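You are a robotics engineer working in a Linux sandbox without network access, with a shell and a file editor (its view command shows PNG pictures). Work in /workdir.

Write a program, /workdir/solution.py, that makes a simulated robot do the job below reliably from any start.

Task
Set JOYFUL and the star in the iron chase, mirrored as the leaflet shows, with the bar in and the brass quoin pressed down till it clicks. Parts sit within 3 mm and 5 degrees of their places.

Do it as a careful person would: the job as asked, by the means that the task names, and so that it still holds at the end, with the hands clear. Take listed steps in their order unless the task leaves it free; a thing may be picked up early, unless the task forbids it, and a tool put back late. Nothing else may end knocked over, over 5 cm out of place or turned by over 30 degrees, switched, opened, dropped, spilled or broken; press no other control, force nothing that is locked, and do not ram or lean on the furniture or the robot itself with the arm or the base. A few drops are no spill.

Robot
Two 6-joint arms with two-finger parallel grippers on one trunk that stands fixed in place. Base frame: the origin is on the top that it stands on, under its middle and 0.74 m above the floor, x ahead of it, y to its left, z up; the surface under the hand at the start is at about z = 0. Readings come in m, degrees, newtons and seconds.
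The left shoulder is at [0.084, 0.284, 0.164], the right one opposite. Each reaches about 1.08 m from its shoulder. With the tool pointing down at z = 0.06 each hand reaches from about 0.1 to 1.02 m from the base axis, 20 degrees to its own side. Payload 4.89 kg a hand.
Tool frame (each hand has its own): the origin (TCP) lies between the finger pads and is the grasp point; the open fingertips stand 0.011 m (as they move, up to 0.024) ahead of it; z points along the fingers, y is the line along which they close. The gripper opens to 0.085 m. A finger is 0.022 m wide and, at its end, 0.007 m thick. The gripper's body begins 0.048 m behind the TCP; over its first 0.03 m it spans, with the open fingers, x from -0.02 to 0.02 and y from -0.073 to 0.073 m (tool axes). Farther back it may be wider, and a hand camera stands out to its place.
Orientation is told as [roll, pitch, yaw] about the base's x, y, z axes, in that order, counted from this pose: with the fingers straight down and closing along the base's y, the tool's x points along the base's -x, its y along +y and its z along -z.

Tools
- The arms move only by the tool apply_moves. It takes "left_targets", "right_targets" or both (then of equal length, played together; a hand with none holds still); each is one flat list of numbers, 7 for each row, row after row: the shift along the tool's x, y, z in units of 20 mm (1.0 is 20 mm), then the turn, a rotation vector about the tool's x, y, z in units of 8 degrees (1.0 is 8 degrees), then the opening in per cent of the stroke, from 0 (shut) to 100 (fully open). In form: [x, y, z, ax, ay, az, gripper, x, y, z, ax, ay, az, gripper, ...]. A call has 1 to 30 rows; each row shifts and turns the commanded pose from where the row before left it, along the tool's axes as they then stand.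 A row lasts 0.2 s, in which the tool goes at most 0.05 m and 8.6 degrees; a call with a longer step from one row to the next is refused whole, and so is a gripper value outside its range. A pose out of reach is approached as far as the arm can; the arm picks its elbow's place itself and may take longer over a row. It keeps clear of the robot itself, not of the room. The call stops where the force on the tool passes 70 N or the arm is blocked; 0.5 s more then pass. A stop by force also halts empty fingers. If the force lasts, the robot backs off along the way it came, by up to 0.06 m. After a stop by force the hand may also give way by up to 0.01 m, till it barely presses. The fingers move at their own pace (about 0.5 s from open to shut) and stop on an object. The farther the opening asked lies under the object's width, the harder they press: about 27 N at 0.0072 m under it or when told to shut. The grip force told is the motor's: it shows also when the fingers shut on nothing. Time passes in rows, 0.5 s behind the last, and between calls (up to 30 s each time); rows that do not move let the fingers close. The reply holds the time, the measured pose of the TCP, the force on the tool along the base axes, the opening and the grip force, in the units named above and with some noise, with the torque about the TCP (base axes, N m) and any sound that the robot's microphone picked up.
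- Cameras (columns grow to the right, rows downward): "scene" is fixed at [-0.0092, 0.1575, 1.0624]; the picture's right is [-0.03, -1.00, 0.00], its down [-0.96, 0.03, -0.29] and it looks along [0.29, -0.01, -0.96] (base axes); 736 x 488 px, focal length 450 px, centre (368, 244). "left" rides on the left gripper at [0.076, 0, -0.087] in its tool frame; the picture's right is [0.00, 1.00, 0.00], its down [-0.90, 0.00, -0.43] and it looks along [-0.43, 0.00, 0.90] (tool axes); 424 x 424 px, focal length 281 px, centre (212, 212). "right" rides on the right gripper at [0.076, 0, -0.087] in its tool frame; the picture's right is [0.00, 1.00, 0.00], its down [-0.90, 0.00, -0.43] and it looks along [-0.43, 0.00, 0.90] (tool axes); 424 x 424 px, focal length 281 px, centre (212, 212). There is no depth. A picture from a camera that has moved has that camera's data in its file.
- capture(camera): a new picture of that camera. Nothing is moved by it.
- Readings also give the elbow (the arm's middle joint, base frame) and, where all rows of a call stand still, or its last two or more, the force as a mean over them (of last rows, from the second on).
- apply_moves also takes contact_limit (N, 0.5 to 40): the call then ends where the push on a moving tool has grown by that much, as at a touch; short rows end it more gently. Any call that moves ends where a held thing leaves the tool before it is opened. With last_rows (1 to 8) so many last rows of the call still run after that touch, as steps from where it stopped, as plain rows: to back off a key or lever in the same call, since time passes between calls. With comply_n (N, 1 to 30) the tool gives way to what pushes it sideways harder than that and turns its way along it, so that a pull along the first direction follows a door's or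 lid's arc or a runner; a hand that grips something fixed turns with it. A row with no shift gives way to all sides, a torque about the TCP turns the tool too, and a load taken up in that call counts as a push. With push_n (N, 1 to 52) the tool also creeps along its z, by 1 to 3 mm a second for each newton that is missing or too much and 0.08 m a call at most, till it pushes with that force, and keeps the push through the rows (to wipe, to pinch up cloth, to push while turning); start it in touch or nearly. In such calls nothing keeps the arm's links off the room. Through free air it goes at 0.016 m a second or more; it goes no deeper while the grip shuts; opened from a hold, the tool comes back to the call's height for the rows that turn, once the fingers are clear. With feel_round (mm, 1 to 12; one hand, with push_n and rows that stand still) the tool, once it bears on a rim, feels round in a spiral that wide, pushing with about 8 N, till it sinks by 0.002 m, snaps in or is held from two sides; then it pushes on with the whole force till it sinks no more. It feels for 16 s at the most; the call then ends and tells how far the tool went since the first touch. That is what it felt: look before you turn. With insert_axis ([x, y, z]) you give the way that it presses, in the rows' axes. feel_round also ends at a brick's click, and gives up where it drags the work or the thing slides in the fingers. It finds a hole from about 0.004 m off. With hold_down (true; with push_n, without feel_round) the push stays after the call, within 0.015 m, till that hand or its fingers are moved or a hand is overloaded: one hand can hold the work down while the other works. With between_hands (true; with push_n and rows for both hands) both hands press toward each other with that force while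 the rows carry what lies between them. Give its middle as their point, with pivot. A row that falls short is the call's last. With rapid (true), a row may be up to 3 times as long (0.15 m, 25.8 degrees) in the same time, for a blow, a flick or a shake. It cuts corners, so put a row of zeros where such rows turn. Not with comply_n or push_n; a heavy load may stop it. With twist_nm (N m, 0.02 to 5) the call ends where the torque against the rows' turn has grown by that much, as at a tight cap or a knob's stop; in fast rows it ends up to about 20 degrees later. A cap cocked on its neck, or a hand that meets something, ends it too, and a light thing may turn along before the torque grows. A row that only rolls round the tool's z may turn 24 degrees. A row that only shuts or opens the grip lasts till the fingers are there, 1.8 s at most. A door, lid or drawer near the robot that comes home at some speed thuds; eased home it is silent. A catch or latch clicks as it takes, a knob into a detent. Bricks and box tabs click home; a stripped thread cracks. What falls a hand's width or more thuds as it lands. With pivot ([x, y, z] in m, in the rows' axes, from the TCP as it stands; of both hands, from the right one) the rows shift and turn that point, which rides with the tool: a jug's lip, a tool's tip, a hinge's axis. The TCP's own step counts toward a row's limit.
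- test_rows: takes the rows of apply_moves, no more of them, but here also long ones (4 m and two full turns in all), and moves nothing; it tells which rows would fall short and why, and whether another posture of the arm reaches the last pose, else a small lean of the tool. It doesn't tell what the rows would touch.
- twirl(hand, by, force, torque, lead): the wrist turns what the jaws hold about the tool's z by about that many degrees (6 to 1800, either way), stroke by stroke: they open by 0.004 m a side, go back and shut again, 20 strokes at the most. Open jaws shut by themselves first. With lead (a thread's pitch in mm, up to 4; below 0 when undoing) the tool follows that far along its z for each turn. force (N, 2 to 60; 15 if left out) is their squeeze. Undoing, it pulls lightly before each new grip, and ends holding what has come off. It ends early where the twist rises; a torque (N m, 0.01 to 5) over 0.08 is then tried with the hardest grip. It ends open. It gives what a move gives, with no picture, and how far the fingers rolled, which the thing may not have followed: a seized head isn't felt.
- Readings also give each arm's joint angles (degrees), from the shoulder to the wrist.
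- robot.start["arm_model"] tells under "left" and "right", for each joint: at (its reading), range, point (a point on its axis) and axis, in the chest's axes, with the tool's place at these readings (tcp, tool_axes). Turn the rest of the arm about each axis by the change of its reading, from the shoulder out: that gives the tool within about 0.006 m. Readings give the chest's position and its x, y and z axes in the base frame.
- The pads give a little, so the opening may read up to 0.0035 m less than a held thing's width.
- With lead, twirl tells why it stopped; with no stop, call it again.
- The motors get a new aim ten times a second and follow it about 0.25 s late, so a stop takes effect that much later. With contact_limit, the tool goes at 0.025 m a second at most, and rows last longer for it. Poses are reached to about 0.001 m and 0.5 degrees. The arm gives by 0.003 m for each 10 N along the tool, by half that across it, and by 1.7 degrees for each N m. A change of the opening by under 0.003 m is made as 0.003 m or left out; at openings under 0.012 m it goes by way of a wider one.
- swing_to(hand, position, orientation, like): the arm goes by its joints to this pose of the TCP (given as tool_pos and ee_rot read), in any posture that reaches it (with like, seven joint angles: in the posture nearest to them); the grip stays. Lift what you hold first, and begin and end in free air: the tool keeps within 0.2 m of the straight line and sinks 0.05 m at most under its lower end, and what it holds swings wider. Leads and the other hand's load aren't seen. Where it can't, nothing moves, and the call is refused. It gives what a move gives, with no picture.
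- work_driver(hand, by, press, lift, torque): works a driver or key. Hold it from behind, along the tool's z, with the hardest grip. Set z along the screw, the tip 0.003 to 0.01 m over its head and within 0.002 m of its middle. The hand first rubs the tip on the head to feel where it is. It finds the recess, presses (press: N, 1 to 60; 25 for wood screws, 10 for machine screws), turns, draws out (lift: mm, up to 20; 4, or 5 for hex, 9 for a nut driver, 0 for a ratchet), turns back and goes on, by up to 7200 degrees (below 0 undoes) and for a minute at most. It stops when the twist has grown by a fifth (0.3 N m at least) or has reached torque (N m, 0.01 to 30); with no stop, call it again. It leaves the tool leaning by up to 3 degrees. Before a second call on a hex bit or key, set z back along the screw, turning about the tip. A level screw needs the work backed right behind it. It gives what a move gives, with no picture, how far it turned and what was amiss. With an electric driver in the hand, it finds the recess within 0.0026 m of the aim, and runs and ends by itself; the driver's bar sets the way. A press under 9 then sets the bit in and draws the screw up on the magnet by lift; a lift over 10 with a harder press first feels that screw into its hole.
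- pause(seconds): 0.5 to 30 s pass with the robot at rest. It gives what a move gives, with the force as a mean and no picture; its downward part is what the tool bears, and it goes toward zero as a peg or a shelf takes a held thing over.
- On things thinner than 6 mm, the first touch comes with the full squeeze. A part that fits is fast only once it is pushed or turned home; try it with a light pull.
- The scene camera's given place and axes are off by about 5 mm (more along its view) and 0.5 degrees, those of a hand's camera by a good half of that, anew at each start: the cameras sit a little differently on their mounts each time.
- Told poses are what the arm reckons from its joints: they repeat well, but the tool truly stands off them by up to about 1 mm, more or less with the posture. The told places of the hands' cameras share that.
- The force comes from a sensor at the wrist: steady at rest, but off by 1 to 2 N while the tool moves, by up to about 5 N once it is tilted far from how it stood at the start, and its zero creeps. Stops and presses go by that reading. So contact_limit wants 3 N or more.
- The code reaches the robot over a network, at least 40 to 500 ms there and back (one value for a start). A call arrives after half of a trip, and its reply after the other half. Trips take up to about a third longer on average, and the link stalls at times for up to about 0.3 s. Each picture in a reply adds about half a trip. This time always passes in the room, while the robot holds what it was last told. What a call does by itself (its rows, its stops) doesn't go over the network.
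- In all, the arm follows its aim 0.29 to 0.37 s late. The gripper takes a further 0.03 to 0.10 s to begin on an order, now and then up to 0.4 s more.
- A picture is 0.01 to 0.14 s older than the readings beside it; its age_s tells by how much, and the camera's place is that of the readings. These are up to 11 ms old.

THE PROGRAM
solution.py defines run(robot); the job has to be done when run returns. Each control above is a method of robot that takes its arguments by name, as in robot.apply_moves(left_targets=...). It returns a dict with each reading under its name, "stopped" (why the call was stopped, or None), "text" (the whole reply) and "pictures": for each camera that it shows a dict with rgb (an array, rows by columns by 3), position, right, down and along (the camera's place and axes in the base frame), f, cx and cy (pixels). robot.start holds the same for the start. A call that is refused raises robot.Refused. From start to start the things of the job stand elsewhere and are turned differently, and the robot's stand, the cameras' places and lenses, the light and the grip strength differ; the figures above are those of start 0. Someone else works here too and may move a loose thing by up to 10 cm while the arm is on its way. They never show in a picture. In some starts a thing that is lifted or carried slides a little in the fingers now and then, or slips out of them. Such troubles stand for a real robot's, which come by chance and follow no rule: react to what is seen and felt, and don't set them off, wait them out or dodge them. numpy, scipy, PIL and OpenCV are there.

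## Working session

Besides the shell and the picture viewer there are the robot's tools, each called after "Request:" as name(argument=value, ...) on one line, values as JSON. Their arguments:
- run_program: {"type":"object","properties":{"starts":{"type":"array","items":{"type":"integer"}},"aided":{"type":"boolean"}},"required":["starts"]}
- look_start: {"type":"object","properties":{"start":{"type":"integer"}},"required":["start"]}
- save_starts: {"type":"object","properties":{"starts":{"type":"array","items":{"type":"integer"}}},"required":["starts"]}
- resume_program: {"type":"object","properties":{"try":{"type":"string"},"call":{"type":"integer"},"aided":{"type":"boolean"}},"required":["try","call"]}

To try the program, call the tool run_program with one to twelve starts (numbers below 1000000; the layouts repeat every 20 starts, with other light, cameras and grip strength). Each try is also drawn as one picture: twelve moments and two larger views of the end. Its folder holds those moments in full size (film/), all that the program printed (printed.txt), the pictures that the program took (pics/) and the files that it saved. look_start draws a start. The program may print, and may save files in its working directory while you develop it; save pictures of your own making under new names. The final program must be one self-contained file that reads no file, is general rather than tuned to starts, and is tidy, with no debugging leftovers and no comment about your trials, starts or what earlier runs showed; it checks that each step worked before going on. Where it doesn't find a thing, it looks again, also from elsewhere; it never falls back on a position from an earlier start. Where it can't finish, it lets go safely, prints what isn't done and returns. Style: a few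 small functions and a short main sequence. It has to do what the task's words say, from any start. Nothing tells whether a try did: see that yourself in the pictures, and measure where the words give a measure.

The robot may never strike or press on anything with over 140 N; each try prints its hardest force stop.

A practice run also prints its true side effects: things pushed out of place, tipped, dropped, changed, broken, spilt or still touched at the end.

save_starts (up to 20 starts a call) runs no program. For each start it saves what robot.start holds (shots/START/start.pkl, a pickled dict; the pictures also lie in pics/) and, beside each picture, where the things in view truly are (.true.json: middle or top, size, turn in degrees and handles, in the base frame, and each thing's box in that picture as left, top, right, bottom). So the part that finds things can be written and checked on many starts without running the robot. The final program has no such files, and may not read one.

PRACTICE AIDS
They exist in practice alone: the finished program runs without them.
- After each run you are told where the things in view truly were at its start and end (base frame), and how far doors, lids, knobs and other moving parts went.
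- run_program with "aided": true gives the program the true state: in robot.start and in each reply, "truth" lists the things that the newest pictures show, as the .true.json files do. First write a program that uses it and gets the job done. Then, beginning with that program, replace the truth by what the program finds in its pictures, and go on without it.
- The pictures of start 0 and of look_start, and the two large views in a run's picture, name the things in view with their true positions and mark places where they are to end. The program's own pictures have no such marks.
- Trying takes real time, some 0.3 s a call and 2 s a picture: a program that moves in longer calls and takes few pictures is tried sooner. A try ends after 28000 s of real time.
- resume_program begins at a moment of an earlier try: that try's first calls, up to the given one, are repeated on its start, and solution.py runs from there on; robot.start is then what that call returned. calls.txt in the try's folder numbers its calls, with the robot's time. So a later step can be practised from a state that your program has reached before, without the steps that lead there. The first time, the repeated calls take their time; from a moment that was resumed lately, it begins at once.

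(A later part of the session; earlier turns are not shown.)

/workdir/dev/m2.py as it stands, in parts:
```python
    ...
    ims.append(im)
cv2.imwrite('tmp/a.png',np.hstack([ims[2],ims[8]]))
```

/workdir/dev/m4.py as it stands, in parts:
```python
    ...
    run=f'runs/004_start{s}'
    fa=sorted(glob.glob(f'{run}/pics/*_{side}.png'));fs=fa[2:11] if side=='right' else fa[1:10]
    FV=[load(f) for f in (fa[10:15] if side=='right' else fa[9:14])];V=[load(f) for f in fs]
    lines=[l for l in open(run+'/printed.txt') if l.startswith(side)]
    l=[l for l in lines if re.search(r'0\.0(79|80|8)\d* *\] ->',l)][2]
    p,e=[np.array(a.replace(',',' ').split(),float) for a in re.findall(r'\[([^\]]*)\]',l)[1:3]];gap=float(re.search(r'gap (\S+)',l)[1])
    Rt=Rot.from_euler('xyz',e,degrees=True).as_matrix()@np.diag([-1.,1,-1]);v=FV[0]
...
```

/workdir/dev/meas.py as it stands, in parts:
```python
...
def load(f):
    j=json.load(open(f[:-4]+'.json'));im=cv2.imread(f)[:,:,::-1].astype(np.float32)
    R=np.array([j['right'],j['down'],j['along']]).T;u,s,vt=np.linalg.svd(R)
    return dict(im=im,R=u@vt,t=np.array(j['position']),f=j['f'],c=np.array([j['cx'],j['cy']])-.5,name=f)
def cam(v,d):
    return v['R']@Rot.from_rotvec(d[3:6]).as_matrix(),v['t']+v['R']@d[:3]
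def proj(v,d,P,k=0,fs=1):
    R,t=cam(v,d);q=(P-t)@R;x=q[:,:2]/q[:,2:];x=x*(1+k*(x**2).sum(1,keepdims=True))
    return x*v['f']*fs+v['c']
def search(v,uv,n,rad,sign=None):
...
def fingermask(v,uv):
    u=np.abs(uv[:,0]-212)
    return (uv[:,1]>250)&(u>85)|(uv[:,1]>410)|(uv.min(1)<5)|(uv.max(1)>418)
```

```bash
cd /workdir && cat > dev/p1_geometry.py <<'E'
"""Sets JOYFUL and the star in the chase, lays the bar in and presses the quoin home.

Lengths are in mm and angles in degrees. A pose is a 4 x 4 matrix in the base frame. The frames of
the parts are chosen so that a part in its place is turned like the chase: x points to the far
wall, y to the left, z up.
"""
from itertools import product

import cv2
import numpy as np
from scipy.spatial.transform import Rotation

X, Y, Z = np.eye(3)


class Trouble(Exception):
    """A step did not work out and has to be tried anew."""


# ---------------------------------------------------------------- geometry

def pose(at=(0, 0, 0), turn=(0, 0, 0)):
    """Pose, or stack of poses, from a position and a rotation vector."""
    at, turn = np.broadcast_arrays(np.asarray(at, float), np.asarray(turn, float))
    result = np.zeros(at.shape[:-1] + (4, 4))
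    matrices = Rotation.from_rotvec(np.radians(turn).reshape(-1, 3)).as_matrix()
    result[..., :3, :3] = matrices.reshape(at.shape + (3,))
    result[..., :3, 3], result[..., 3, 3] = at, 1
    return result


def turn_of(frame):
    return Rotation.from_matrix(frame[..., :3, :3]).as_rotvec(degrees=True)


def between(first, second):
    """The second pose as seen from the first."""
    return np.linalg.inv(first) @ second


def rotate(frame, vectors):
    return np.asarray(vectors, float) @ np.swapaxes(frame[..., :3, :3], -1, -2)


def place(frame, points):
    return rotate(frame, points) + (frame[..., None, :3, 3] if frame.ndim > 2 else frame[:3, 3])


def shifted(frame, by):
    return pose(by) @ frame


def unit(vectors):
    return vectors / (np.linalg.norm(vectors, axis=-1, keepdims=True) + 1e-9)


def angle(first, second):
    return np.degrees(np.arccos(np.clip(np.sum(unit(first) * unit(second), -1), -1, 1)))


def heading(frame):
    return np.degrees(np.arctan2(frame[1, 0], frame[0, 0]))


def corners(box):
    return np.array(list(product(*np.transpose(box))), float)


def box_distance(points, box):
    """Signed distance of points from an upright box, given by two opposite corners."""
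    outside = np.abs(points - np.mean(box, 0)) - np.ptp(box, axis=0) / 2
    return np.linalg.norm(np.maximum(outside, 0), axis=-1) + np.minimum(outside.max(-1), 0)


def box_blocks(eye, points, box):
    """Which of the lines of sight from the eye to the points pass through the box."""
    steps = (np.array(box)[:, None] - eye) / (points - eye + 1e-9)
    enter, leave = steps.min(0).max(1), steps.max(0).min(1)
    return (leave - enter > 0.002) & (enter < 0.996) & (leave > 0)


def box_skin(box, step):
    """Points that cover the faces of a box, edges included."""
    axes = [np.linspace(a, b, int(np.ceil(abs(b - a) / step)) + 1) for a, b in np.transpose(box)]
    points = np.array(list(product(*axes)))
    return points[box_distance(points, box) > -1e-6]
E
cat > dev/g1.py <<'E'
# measure block sizes and rectify glyphs
import sys,json,glob;sys.path.insert(0,'dev')
from p1_geometry import *
import meas
from scipy.optimize import least_squares
CAL={5:np.r_[2.69e-3,1.78e-3,4.3e-3,np.radians([.09,-.2,-.16])],16:np.r_[1.42e-3,-1.65e-3,-6.04e-3,np.radians([-.07,-.32,-.03])]}
OFF={5:np.array([-.54,.06,-.46]),16:np.array([-1.58,-.33,-.51])}
def truth(s):
    T={}
    for c in('scene','left','right'):
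        for t in json.load(open(f'shots/{s}/pics/000_{c}.true.json'))['things']: T[t['name']]=t
    return T
def edges(d):
    h=np.array(d)/2;out=[]
    for a in range(3):
        b,c=(a+1)%3,(a+2)%3
        for sb,sc in product((-1,1),(-1,1)):
            for t in np.linspace(-.8,.8,9):
                p=np.zeros(3);p[a]=t*h[a];p[b]=sb*h[b];p[c]=sc*h[c]
                out.append([p,np.eye(3)[a],sb*np.eye(3)[b],sc*np.eye(3)[c]])
    return np.array(out).transpose(1,0,2)
tiles={}
for s in(5,16):
    V=[meas.load(f) for f in sorted(glob.glob(f'runs/004_start{s}/pics/*_right.png'))[1:]]
    for name,t in truth(s).items():
        if not any(k in name for k in('block','bar','quoin')) or (s==16 and 'letter l' in name):continue
        d=np.array([t['size'][1],t['size'][0],t['size'][2]])*1e3
        if 'block' in name: d[2]-=1
        T0=pose(np.array(t['centre'])*1e3+OFF[s],[0,0,t['yaw']+90])
        x=np.r_[np.zeros(6),d]
        def model(x):
            T=T0@pose(x[:3],x[3:6]);P,D,A,B=edges(x[6:]);return place(T,P)*1e-3,rotate(T,D),rotate(T,A),rotate(T,B)
        VV=[v for v in V if np.linalg.norm(v['t']*1e3-T0[:3,3])<215]
        for it,rad in enumerate([5,3,2,2,1.5,1.5]):
            obs=[];P,D,A,B=model(x)
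            for v in VV:
                R,tt=meas.cam(v,CAL[s]);w=unit(tt-P);fa,fb=(w*A).sum(1),(w*B).sum(1)
                uv=meas.proj(v,CAL[s],P);dd=unit(meas.proj(v,CAL[s],P+D*1e-4)-uv);n=np.c_[-dd[:,1],dd[:,0]]
                vis=(np.maximum(fa,fb)>.12)&~((fa>-.02)&(fa<.12))&~((fb>-.02)&(fb<.12))&~meas.fingermask(v,uv)
                if vis.sum()<20: continue
                off,m,ok=meas.search(v,uv,n,rad);ok&=vis&(m>10);obs.append((v,ok,uv+off[:,None]*n,n))
            def res(x):
                P=model(x)[0]
                return np.concatenate([((meas.proj(v,CAL[s],P)-q)*n).sum(1)[ok] for v,ok,q,n in obs]+[x[3:5]*.5,(x[6:]-d)*(.05 if it>1 else 3),[.1*x[2]]])
            r=least_squares(res,x,loss='soft_l1',f_scale=.3,max_nfev=8);x=r.x
        T=T0@pose(x[:3],x[3:6])
        print(s,name,len(obs),d,np.round(x[6:],2),'top',round(T[2,3]+x[8]/2-OFF[s][2],2),np.round(x[:6],1),np.median(abs(r.fun)).round(2))
        # rectify in the view nearest to the vertical
        best=min([o[0] for o in obs],key=lambda v:angle(meas.cam(v,CAL[s])[1]*1e3-T[:3,3],Z)+200*meas.fingermask(v,meas.proj(v,CAL[s],place(T,corners([-d/2,d/2]))*1e-3)).mean())
        g=(np.arange(440)-219.5)/10;gx,gy=np.meshgrid(-g,-g,indexing='ij')
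        if 'quoin' in name: gx,gy=gx*1.25,gy*1.25
        uv=meas.proj(best,CAL[s],place(T,np.c_[gx.ravel(),gy.ravel(),gx.ravel()*0+x[8]/2+.5*('block' in name)])*1e-3).astype('f4').reshape(440,440,2)
        tiles[s,name]=np.clip(cv2.remap(best['im'],uv[...,0],uv[...,1],cv2.INTER_CUBIC),0,255).astype('u1')
import pickle;pickle.dump(tiles,open('tmp/tiles.pkl','wb'))
ims=[cv2.resize(t[:,:,::-1],None,fx=.6,fy=.6) for k,t in tiles.items() if 'bar' not in k[1]];ims+=[ims[0]*0]*(16-len(ims))
cv2.imwrite('tmp/a.png',np.vstack([np.hstack(ims[i:i+4]) for i in range(0,16,4)]))
E
python dev/g1.py
```

```text
5 letter j block 3 [36. 18. 22.] [36.46 18.4  20.55] top 30.44 [ 0.3  0.3  0.2 -0.3 -0.2  0.3] 0.07
5 letter o block 1 [36. 30. 22.] [36.42 29.96 22.53] top 31.31 [-0.2  0.2  0.   0.4  0.4  0.1] 0.08
5 letter y block 5 [36. 26. 22.] [36.21 25.63 19.96] top 31.34 [-0.4 -0.   1.4 -0.3 -0.1 -0.7] 0.26
5 letter f block 2 [36. 23. 22.] [36.44 23.33 20.58] top 30.58 [-0.1  0.2  0.3  0.3 -0.2  0.4] 0.16
5 letter u block 4 [36. 28. 22.] [36.31 28.32 20.83] top 30.56 [ 0.4 -0.2  0.1  0.2  0.3 -0.4] 0.17
5 letter l block 7 [36. 20. 22.] [36.34 20.91 20.44] top 30.99 [-0.2 -0.1  0.8  0.   0.4  0.2] 0.35
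5 star block 9 [36. 34. 22.] [36.27 34.14 19.95] top 31.22 [-0.2 -0.1  1.2 -0.2 -0.4  0.1] 0.25
5 spacing bar 4 [ 14. 180.  18.] [ 14.16 180.42  17.66] top 27.75 [ 0.2  0.3  1.9 -0.4 -0.  -0.2] 0.14
5 brass quoin 13 [22. 50. 21.] [22.24 50.25 19.42] top 30.56 [ 0.2  0.1  1.8  0.2 -0.3 -0.1] 0.26
16 letter j block 4 [36. 18. 22.] [36.67 18.44 21.47] top 30.29 [-0.3  0.  -0.4  0.2 -0.7 -0.5] 0.25
16 letter o block 2 [36. 30. 22.] [36.62 30.14 20.55] top 29.84 [-0.2 -0.1 -0.4 -0.2  0.4  0.2] 0.1
16 letter y block 4 [36. 26. 22.] [36.34 25.83 20.79] top 30.65 [ 0.1 -0.4  0.3 -0.4 -0.6  0. ] 0.14
16 letter f block 2 [36. 23. 22.] [33.08 23.39 20.28] top 30.41 [-1.   0.1  0.3 -0.1 -0.3  0.4] 0.11
16 letter u block 5 [36. 28. 22.] [36.44 28.35 21.39] top 30.11 [-0.   0.2 -0.6 -0.6  0.2 -0.5] 0.22
16 star block 8 [36. 34. 22.] [36.5  34.44 20.28] top 30.43 [ 0.2 -0.2  0.3  0.   0.2  0.4] 0.24
16 spacing bar 4 [ 14. 180.  18.] [ 14.27 180.86  17.08] top 26.98 [ 0.1  0.2  1.4  0.1 -0.8  0. ] 0.15
16 brass quoin 11 [22. 50. 21.] [22.4  50.49 20.84] top 29.93 [ 0.5  0.3  0.5  0.1 -2.   0.1] 0.33
```

View /workdir/tmp/a.png

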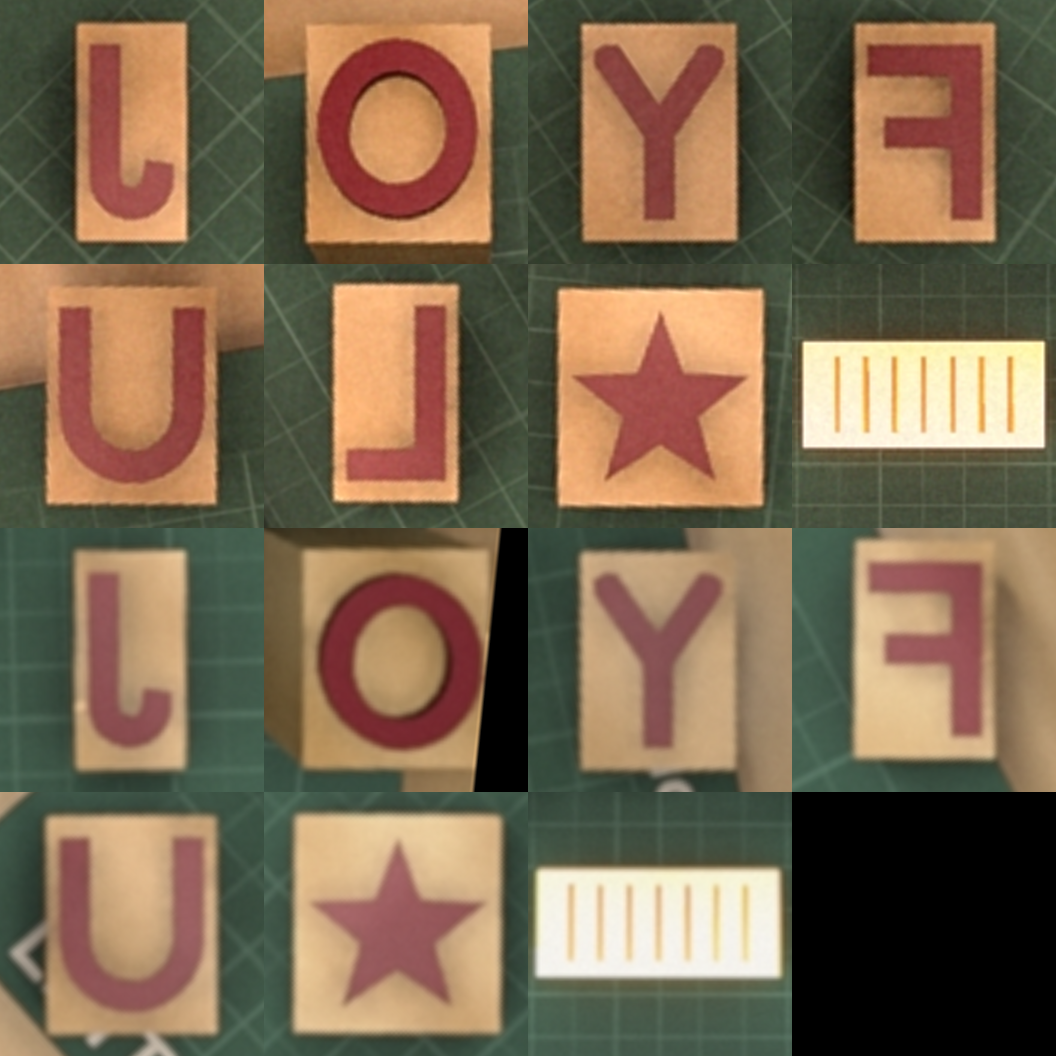

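```bash
cd /workdir && cat > dev/g2.py <<'E'
# joint fit of all dimensions
import sys,json,glob,re;sys.path.insert(0,'dev')
from p1_geometry import *
import meas
from scipy.optimize import least_squares
GAM=float(sys.argv[1])
def truth(s):
    T={}
    for c in('scene','left','right'):
        for t in json.load(open(f'shots/{s}/pics/000_{c}.true.json'))['things']: T[t['name']]=t
    return T
def arc(x,y,rx,ry,a,b,n):
    t=np.radians(np.linspace(a,b,n));return list(zip(x+rx*np.cos(t),y+ry*np.sin(t)))
G0=dict(ix=36.7,iy=91,ox=45.7,oy=100,zf=12.5,zt=24.5,lx=-22.6,l0=26,l1=35,zl=24,body=21.5,jend=290,yx=12,yy=8.3,yn=-.8,yc=4.3,fm=6.7,sR=16,sc=-1.5,sr=6.4,H=14.5,st=5,bias=0,gb=0,
  wj=18,wo=30,wy=26,wf=23,wu=28,wl=20,ws=34,ztip=11,znear=7.7,xfar=-11,yout=6.7,yin=.4,qx=22,qy=50,bx=14,by=180)
def glyph(k,g):
    H,s=g['H'],g['st']
    if k=='j':return [[(H,7-s),(H,7)]+arc(7-H,0,7,7,90,g['jend'],12)+arc(7-H,0,7-s,7-s,g['jend'],90,5)]
    if k=='o':return [arc(0,0,H,13,0,360,33)[:-1],arc(0,0,H-s,13-s,360,0,25)[:-1]]
    if k=='y':return [[(-H,s/2),(-H,-s/2),(g['yn'],-s/2)]+arc(g['yx'],-g['yy'],s/2,s/2,-125,55,6)+[(g['yc'],0)]+arc(g['yx'],g['yy'],s/2,s/2,-55,125,6)+[(g['yn'],s/2)]]
    if k=='f':return [[(-H,-9.5),(H,-9.5),(H,9.5),(H-s,9.5),(H-s,s-9.5),(s/2,s-9.5),(s/2,g['fm']),(-s/2,g['fm']),(-s/2,s-9.5),(-H,s-9.5)]]
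    if k=='u':return [[(H,12-s),(H,12)]+arc(12-H,0,12,12,90,270,15)+[(H,-12),(H,s-12)]+arc(12-H,0,12-s,12-s,270,90,11)]
    if k=='l':return [[(-H,-8),(H,-8),(H,s-8),(s-H,s-8),(s-H,8),(-H,8)]]
    return [[(g['sc']+r*np.cos(a),r*np.sin(a)) for a,r in zip(np.radians(np.arange(10)*36),[g['sR'],g['sr']]*5)]]
NS={}
def outline(key,poly,z,up,kind,step):
    poly=np.array(poly,float);nx=np.roll(poly,-1,0);L=np.linalg.norm(nx-poly,axis=1)
    N=NS.setdefault(key,np.maximum(1,(L/step).astype(int)))
    i=np.repeat(np.arange(len(N)),N);t=np.concatenate([(np.arange(n)+.5)/n for n in N])[:,None]
    P=np.c_[poly[i]*(1-t)+nx[i]*t,0*t+z];D=np.c_[unit(nx-poly)[i],0*t];A=np.cross(D,Z)
    return np.c_[P,D,A,0*P+up*Z,0*t+kind]
rect=lambda a,b:[(-a,-b),(a,-b),(a,b),(-a,b)]
def model(k,g):
    if k=='chase':
        ix,iy,lx,a,b=g['ix'],g['iy'],g['lx'],g['l0'],g['l1']
        inn=[(-ix,-iy),(-ix,-b),(lx,-b),(lx,-a),(-ix,-a),(-ix,a),(lx,a),(lx,b),(-ix,b),(-ix,iy),(ix,iy),(ix,-iy)]
        top=outline('ci',inn,g['zt'],1,1,5);top[(top[:,0]>-ix+.5)&(top[:,0]<0)&(abs(top[:,1])<40),2]=g['zl']
        return np.r_[top,outline('ci',inn,g['zf'],-1,1,5),outline('co',rect(g['ox'],g['oy']),g['zt'],1,0,6)]
    if k=='bar':return outline(k,rect(g['bx']/2,g['by']/2),26,1,2,6)
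    if k=='quoin':return outline(k,rect(g['qx']/2,g['qy']/2),29,1,2,4)
    return np.concatenate([outline(k,rect(18,g['w'+k]/2),8+g['body'],1,2,4)]+[outline((k,i),p,31,1,3,3) for i,p in enumerate(glyph(k,g))])
def fing(g,gap):
    out=[]
    for sg in(-1,1):
        y=sg*(gap/2+g['yin']);zt=g['ztip']
        for a,b,n,nr in [([11,y+sg*2,g['znear']],[11,y+sg*6,g['znear']],5,Z),([-7,y,zt],[7,y,zt],8,-sg*Y),([g['xfar'],y,zt-25],[g['xfar'],y,zt-5],8,-sg*Y),([11,y+sg*g['yout'],zt-12],[11,y+sg*g['yout'],zt-4],5,sg*Y)]:
            for p in np.linspace(a,b,n): out.append(np.r_[p,unit(np.subtract(b,a)),nr,nr,4])
    return np.array(out)
CAL={(5,'right'):[2.69,1.78,4.3,.09,-.2,-.16,-.54,.06,-.46],(5,'left'):[-2.67,-.03,-6.28,.18,-.21,-.06,-.9,-.17,-1.04],(16,'right'):[1.42,-1.65,-6.04,-.07,-.32,-.03,-1.58,-.33,-.51],(16,'left'):[3.52,-.9,10.27,.03,-.41,.08,-.56,-.38,-.28]}
sets=[];x0=list(G0.values());names=list(G0)
for (s,side),c in CAL.items():
    run=f'runs/004_start{s}';fa=sorted(glob.glob(f'{run}/pics/*_{side}.png'))
    V=[meas.load(f) for f in (fa[2:11]+fa[15:] if side=='right' else fa[1:10])];fv=meas.load(fa[10] if side=='right' else fa[9])
    l=[l for l in open(run+'/printed.txt') if l.startswith(side) and re.search(r'0\.0(79|80|8)\d* *\] ->',l)][2]
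    p,e=[np.array(a.replace(',',' ').split(),float) for a in re.findall(r'\[([^\]]*)\]',l)[1:3]]
    Rt=Rotation.from_euler('xyz',e,degrees=True).as_matrix()@np.diag([-1.,1,-1]);mount=dict(R=Rt.T@fv['R'],t=Rt.T@(fv['t']-p))
    for v in V+[fv]: v['im']=(v['im']/255)**GAM*255
    th={'chase':[265+c[6],-25+c[7],0]}
    if side=='right':
        for n,t in truth(s).items():
            if t['tilt'] or not any(k in n for k in('block','bar','quoin')) or (s==16 and 'letter l' in n) or t['foot_top_z'][0]<.007 or abs(t['centre'][1]+.025)>.15:continue
            k=n.split()[1] if 'star' not in n else 's';th[k]=[t['centre'][0]*1e3+c[6],t['centre'][1]*1e3+c[7],t['yaw']+90]
    S=dict(V=V,F=dict(fv,**mount),i=len(x0),th={},s=(s,side));x0+=c[:6]+[c[8]+.6]
    for k,v in th.items():S['th'][k]=len(x0);x0+=v
    sets.append(S)
x=np.array(x0,float)
def cd(x,S):i=S['i'];return np.r_[x[i:i+3]*1e-3,np.radians(x[i+3:i+6])]
def world(x,S,k,M):
    j=S['th'][k];return pose([x[j],x[j+1],x[S['i']+6]],[0,0,x[j+2]])
for it,rad in enumerate([3,2,2,1.5,1.5]):
    g=dict(zip(names,x));obs=[]
    for S in sets:
        d=cd(x,S)
        for k in list(S['th'])+['fing']:
            M=fing(g,85.1) if k=='fing' else model(k,g);T=np.eye(4) if k=='fing' else world(x,S,k,M)
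            for v in [S['F']] if k=='fing' else S['V']:
                eye=meas.cam(v,d)[1]*1e3
                if np.linalg.norm(eye-T[:3,3])>230:continue
                P=place(T,M[:,:3]);A=rotate(T,M[:,6:9]);fa=(unit(eye-P)*A).sum(1);K=M[:,12]
                drop=np.where((K==3)&(fa>0),1.,0);P=P-np.outer(drop*(23-g['body']),Z)
                uv=meas.proj(v,d,P*1e-3);dd=unit(meas.proj(v,d,(P+rotate(T,M[:,3:6])*.1)*1e-3)-uv);n=np.c_[-dd[:,1],dd[:,0]]
                n*=np.sign(((meas.proj(v,d,(P+A*.1)*1e-3)-uv)*n).sum(1))[:,None]
                vis=np.where(M[:,11]<0,fa>.15,(fa<-.03)|((K!=1)&(fa>.2))|(K==3))&~meas.fingermask(v,uv) if k!='fing' else K>0
                if k=='chase':
                    e=place(np.linalg.inv(T),eye);Q=M[:,:3]+M[:,6:9]*.2
                    for sg in(-1,1):vis&=~box_blocks(e,Q,[[-46,sg*26,8],[-22.6,sg*35,24]])
                    vis&=~box_blocks(e,Q,[[-46,-100,8],[-36.9,100,24.3]])
                if vis.sum()<10:continue
                sign=np.choose(K.astype(int),[0,1,0,1,1]);off,m,ok=meas.search(v,uv,n,rad,sign);ok&=vis&(m>(6 if GAM<1.5 else 4))
                obs.append((S,k,v,ok,uv+off[:,None]*n,n,drop,K))
    def res(x,split=False):
        g=dict(zip(names,x));MM={};r=[]
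        for S,k,v,ok,q,n,drop,K in obs:
            if k not in MM:MM[k]=fing(g,85.1) if k=='fing' else model(k,g)
            P=MM[k][:,:3]-np.outer(drop*(23-g['body']),Z)
            if k!='fing':P=place(world(x,S,k,0),P)
            r.append((((meas.proj(v,cd(x,S),P*1e-3)-q)*n).sum(1)+np.choose(K.astype(int),[0,-1,1,0,-1])*g['bias']+(K==3)*g['gb'])[ok])
        return r if split else np.concatenate(r+[(x-x0)[:len(names)]*.1])
    r=least_squares(res,x,loss='soft_l1',f_scale=.25,max_nfev=4,tr_solver='exact');x=r.x
print(' '.join(f'{n}={a:.2f}' for n,a in zip(names,x)),'med',np.median(abs(r.fun)).round(3))
for S in sets:print(S['s'],np.round(x[S['i']:S['i']+10],2))
E
(python dev/g2.py 1 > tmp/o1.txt 2>&1 & OMP_NUM_THREADS=1 python dev/g2.py 2.2 > tmp/o2.txt 2>&1; wait); cat tmp/o1.txt tmp/o2.txt; cat runs/005_start5/log.txt runs/006_start5/log.txt 2>/dev/null | cut -c1-170 | head -5; grep -h -i "stop\|touch\|contact" runs/005_start5/printed.txt runs/005_start5/log.txt 2>/dev/null| cut -c1-200 | head -20
```

```text
ix=36.70 iy=91.00 ox=45.70 oy=100.00 zf=12.50 zt=24.50 lx=-22.60 l0=26.00 l1=35.00 zl=24.00 body=21.50 jend=290.00 yx=12.00 yy=8.30 yn=-0.80 yc=4.30 fm=6.70 sR=16.00 sc=-1.50 sr=6.40 H=14.50 st=5.00 bias=0.00 gb=0.00 wj=18.00 wo=30.00 wy=26.00 wf=23.00 wu=28.00 wl=20.00 ws=34.00 ztip=11.00 znear=7.70 xfar=-11.00 yout=6.70 yin=0.40 qx=22.00 qy=50.00 bx=14.00 by=180.00 med 0.608
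(5, 'right') [ 2.6900e+00  1.7800e+00  4.3000e+00  9.0000e-02 -2.0000e-01 -1.6000e-01
  1.4000e-01  2.6446e+02 -2.4940e+01  0.0000e+00]
(5, 'left') [-2.670e+00 -3.000e-02 -6.280e+00  1.800e-01 -2.100e-01 -6.000e-02
 -4.400e-01  2.641e+02 -2.517e+01  0.000e+00]
(16, 'right') [ 1.4200e+00 -1.6500e+00 -6.0400e+00 -7.0000e-02 -3.2000e-01 -3.0000e-02
  9.0000e-02  2.6342e+02 -2.5330e+01  0.0000e+00]
(16, 'left') [ 3.5200e+00 -9.0000e-01  1.0270e+01  3.0000e-02 -4.1000e-01  8.0000e-02
  3.2000e-01  2.6444e+02 -2.5380e+01  0.0000e+00]
ix=36.70 iy=91.00 ox=45.70 oy=100.00 zf=12.50 zt=24.50 lx=-22.60 l0=26.00 l1=35.00 zl=24.00 body=21.50 jend=290.00 yx=12.00 yy=8.30 yn=-0.80 yc=4.30 fm=6.70 sR=16.00 sc=-1.50 sr=6.40 H=14.50 st=5.00 bias=0.00 gb=0.00 wj=18.00 wo=30.00 wy=26.00 wf=23.00 wu=28.00 wl=20.00 ws=34.00 ztip=11.00 znear=7.70 xfar=-11.00 yout=6.70 yin=0.40 qx=22.00 qy=50.00 bx=14.00 by=180.00 med 0.467
(5, 'right') [ 2.6900e+00  1.7800e+00  4.3000e+00  9.0000e-02 -2.0000e-01 -1.6000e-01
  1.4000e-01  2.6446e+02 -2.4940e+01  0.0000e+00]
(5, 'left') [-2.670e+00 -3.000e-02 -6.280e+00  1.800e-01 -2.100e-01 -6.000e-02
 -4.400e-01  2.641e+02 -2.517e+01  0.000e+00]
(16, 'right') [ 1.4200e+00 -1.6500e+00 -6.0400e+00 -7.0000e-02 -3.2000e-01 -3.0000e-02
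  9.0000e-02  2.6342e+02 -2.5330e+01  0.0000e+00]
(16, 'left') [ 3.5200e+00 -9.0000e-01  1.0270e+01  3.0000e-02 -4.1000e-01  8.0000e-02
  3.2000e-01  2.6444e+02 -2.5380e+01  0.0000e+00]
 2 [ 0.1 -0.1 -0.5] [ 0.  -0.1  0. ]
 7 [-0.7  0.4 -0.3] [-0.1 -0.2 -0. ]
 12 [ 0.1 -0.3 -0.5] [ 0.1 -0.  -0.1]
still 1 [ 0.  -0.1 -0.5] [ 0.2 -0.1 -0. ]
big[0.05, 0, 0] 2 [ 0.2  0.1 -0.1] [0.2 0.1 0. ]
right go [ 0.275 -0.025  0.031] -> [ 0.2749 -0.0249  0.0372] [0.1, -0.2, -89.9] F [-0.7, -0.2, 0.8] gap 0.0 24.3 stopped in row 16 (right hand): the force on the tool changed by as much as was asked; 
     stopped in row 16 (right hand): the force on the tool changed by as much as was asked; the commanded pose now lies on the row's line, as far along as the tool got
   TOUCH [ 0.2749 -0.0249  0.0372] [-0.5, -0.5, 0.7]
right go [ 0.3065 -0.025   0.043 ] -> [ 0.3063 -0.0246  0.0489] [0.1, -0.2, -90.0] F [0.1, -0.2, 0.3] gap 0.0 27.5 stopped in row 15 (right hand): the force on the tool changed by as much as was asked
     stopped in row 15 (right hand): the force on the tool changed by as much as was asked; the commanded pose now lies on the row's line, as far along as the tool got
   TOUCH [ 0.3063 -0.0246  0.0489] [0.2, 0.1, 0.0]
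right go [ 0.3   -0.025  0.042] -> [ 0.2915 -0.0247  0.042 ] [0.1, -0.2, -89.9] F [-0.4, 0.2, 0.7] gap 0.0 27.5 stopped in row 9 (right hand): the force on the tool changed by as much as was asked; th
     stopped in row 9 (right hand): the force on the tool changed by as much as was asked; the commanded pose now lies on the row's line, as far along as the tool got
   TOUCH [ 0.2915 -0.0247  0.042 ] [-0.2, 0.1, 0.7]
right go [0.275 0.061 0.042] -> [0.2746 0.0544 0.0414] [0.1, -0.2, -90.0] F [0.3, -0.9, 0.6] gap 0.0 26.7 stopped in row 15 (right hand): the force on the tool changed by as much as was asked; the com
     stopped in row 15 (right hand): the force on the tool changed by as much as was asked; the commanded pose now lies on the row's line, as far along as the tool got
   TOUCH [0.2747 0.0544 0.0415] [0.4, -0.8, 0.7]
right go [ 0.275 -0.111  0.042] -> [ 0.2746 -0.1046  0.0418] [0.0, 0.1, -89.9] F [0.4, 1.8, 0.0] gap 0.0 23.8 stopped in row 14 (right hand): the force on the tool changed by as much as was asked; the
     stopped in row 14 (right hand): the force on the tool changed by as much as was asked; the commanded pose now lies on the row's line, as far along as the tool got
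   TOUCH [ 0.2746 -0.1046  0.0418] [0.2, 1.1, -0.1]
right go [ 0.23  -0.09   0.042] -> [ 0.2388 -0.0899  0.0422] [0.0, 0.1, -90.4] F [0.9, 0.2, -0.1] gap 0.0 27.5 stopped in row 10 (right hand): the force on the tool changed by as much as was asked; th
     stopped in row 10 (right hand): the force on the tool changed by as much as was asked; the commanded pose now lies on the row's line, as far along as the tool got
   TOUCH [ 0.2389 -0.0898  0.0422] [0.9, 0.0, 0.0]
right go [ 0.25  -0.165  0.027] -> [ 0.2503 -0.1653  0.0319] [0.0, 0.1, -89.9] F [0.1, 0.2, 0.7] gap 0.0 24.1 stopped in row 18 (right hand): the force on the tool changed by as much as was asked; the
     stopped in row 18 (right hand): the force on the tool changed by as much as was asked; the commanded pose now lies on the row's line, as far along as the tool got
```

```bash
cd /workdir && python - <<'E'
s=open('dev/g2.py').read()
s=s.replace("    r=least_squares(res,x,loss='soft_l1',f_scale=.25,max_nfev=4,tr_solver='exact');x=r.x\n","""    r0=res(x);J=np.array([(res(x+e*1e-3)-r0)/1e-3 for e in np.eye(len(x))]).T;dx=0*x
    for _ in range(15):
        w=1/(1+((r0+J@dx)/(.2*rad))**2);dx=-np.linalg.solve(J.T@(J*w[:,None])+1e-4*np.eye(len(x)),J.T@(w*r0))
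    x=x+dx;fun=res(x)
""").replace("r.fun","fun").replace("[3,2,2,1.5,1.5]","[4,3,2,2,1.5,1.5,1.5]").replace("GAM=","np.set_printoptions(suppress=True,linewidth=200)\nGAM=")
open('dev/g2.py','w').write(s)
E
export OMP_NUM_THREADS=1; (python dev/g2.py 1 > tmp/o1.txt 2>&1 & python dev/g2.py 2.2 > tmp/o2.txt 2>&1; wait); cat tmp/o1.txt tmp/o2.txt
```

```text
ix=36.64 iy=90.90 ox=45.69 oy=99.98 zf=12.34 zt=24.58 lx=-21.60 l0=25.60 l1=35.58 zl=22.41 body=21.26 jend=290.00 yx=12.01 yy=8.15 yn=-0.64 yc=4.36 fm=6.70 sR=15.11 sc=-1.22 sr=6.40 H=14.30 st=4.78 bias=0.28 gb=0.29 wj=18.00 wo=30.00 wy=25.47 wf=23.00 wu=28.00 wl=20.56 ws=34.06 ztip=14.92 znear=9.04 xfar=-13.84 yout=7.03 yin=1.88 qx=22.16 qy=50.15 bx=13.92 by=179.83 med 0.201
(5, 'right') [  2.06   0.62   5.4   -0.19  -0.04  -0.13   0.42 264.41 -24.92  -0.06]
(5, 'left') [ -2.67  -0.89  -6.06  -0.02  -0.23   0.03   0.63 263.97 -25.19  -0.15]
(16, 'right') [  0.93  -2.25  -4.82  -0.12  -0.21  -0.13  -0.14 263.32 -25.39   0.11]
(16, 'left') [  1.78  -0.42  10.53   0.18   0.09  -0.64   1.14 264.44 -25.31   0.69]
ix=36.65 iy=90.95 ox=45.63 oy=99.90 zf=12.15 zt=24.58 lx=-21.71 l0=25.65 l1=35.50 zl=22.52 body=21.22 jend=290.00 yx=12.04 yy=8.15 yn=-0.79 yc=4.10 fm=6.70 sR=15.00 sc=-1.23 sr=6.36 H=14.28 st=4.75 bias=0.04 gb=0.47 wj=18.00 wo=30.00 wy=25.54 wf=23.00 wu=28.00 wl=20.64 ws=34.10 ztip=12.30 znear=8.74 xfar=-12.04 yout=6.27 yin=0.83 qx=22.12 qy=50.17 bx=13.95 by=179.91 med 0.179
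(5, 'right') [  2.01   0.56   5.49  -0.19  -0.02  -0.13   0.39 264.4  -24.92  -0.05]
(5, 'left') [ -2.53  -0.4   -5.97   0.1   -0.28   0.15   0.81 263.99 -25.21  -0.27]
(16, 'right') [  0.85  -2.06  -5.07  -0.08  -0.19  -0.11  -0.04 263.33 -25.37   0.07]
(16, 'left') [  1.76  -0.3   10.63   0.23   0.09  -0.64   1.   264.44 -25.32   0.69]
```

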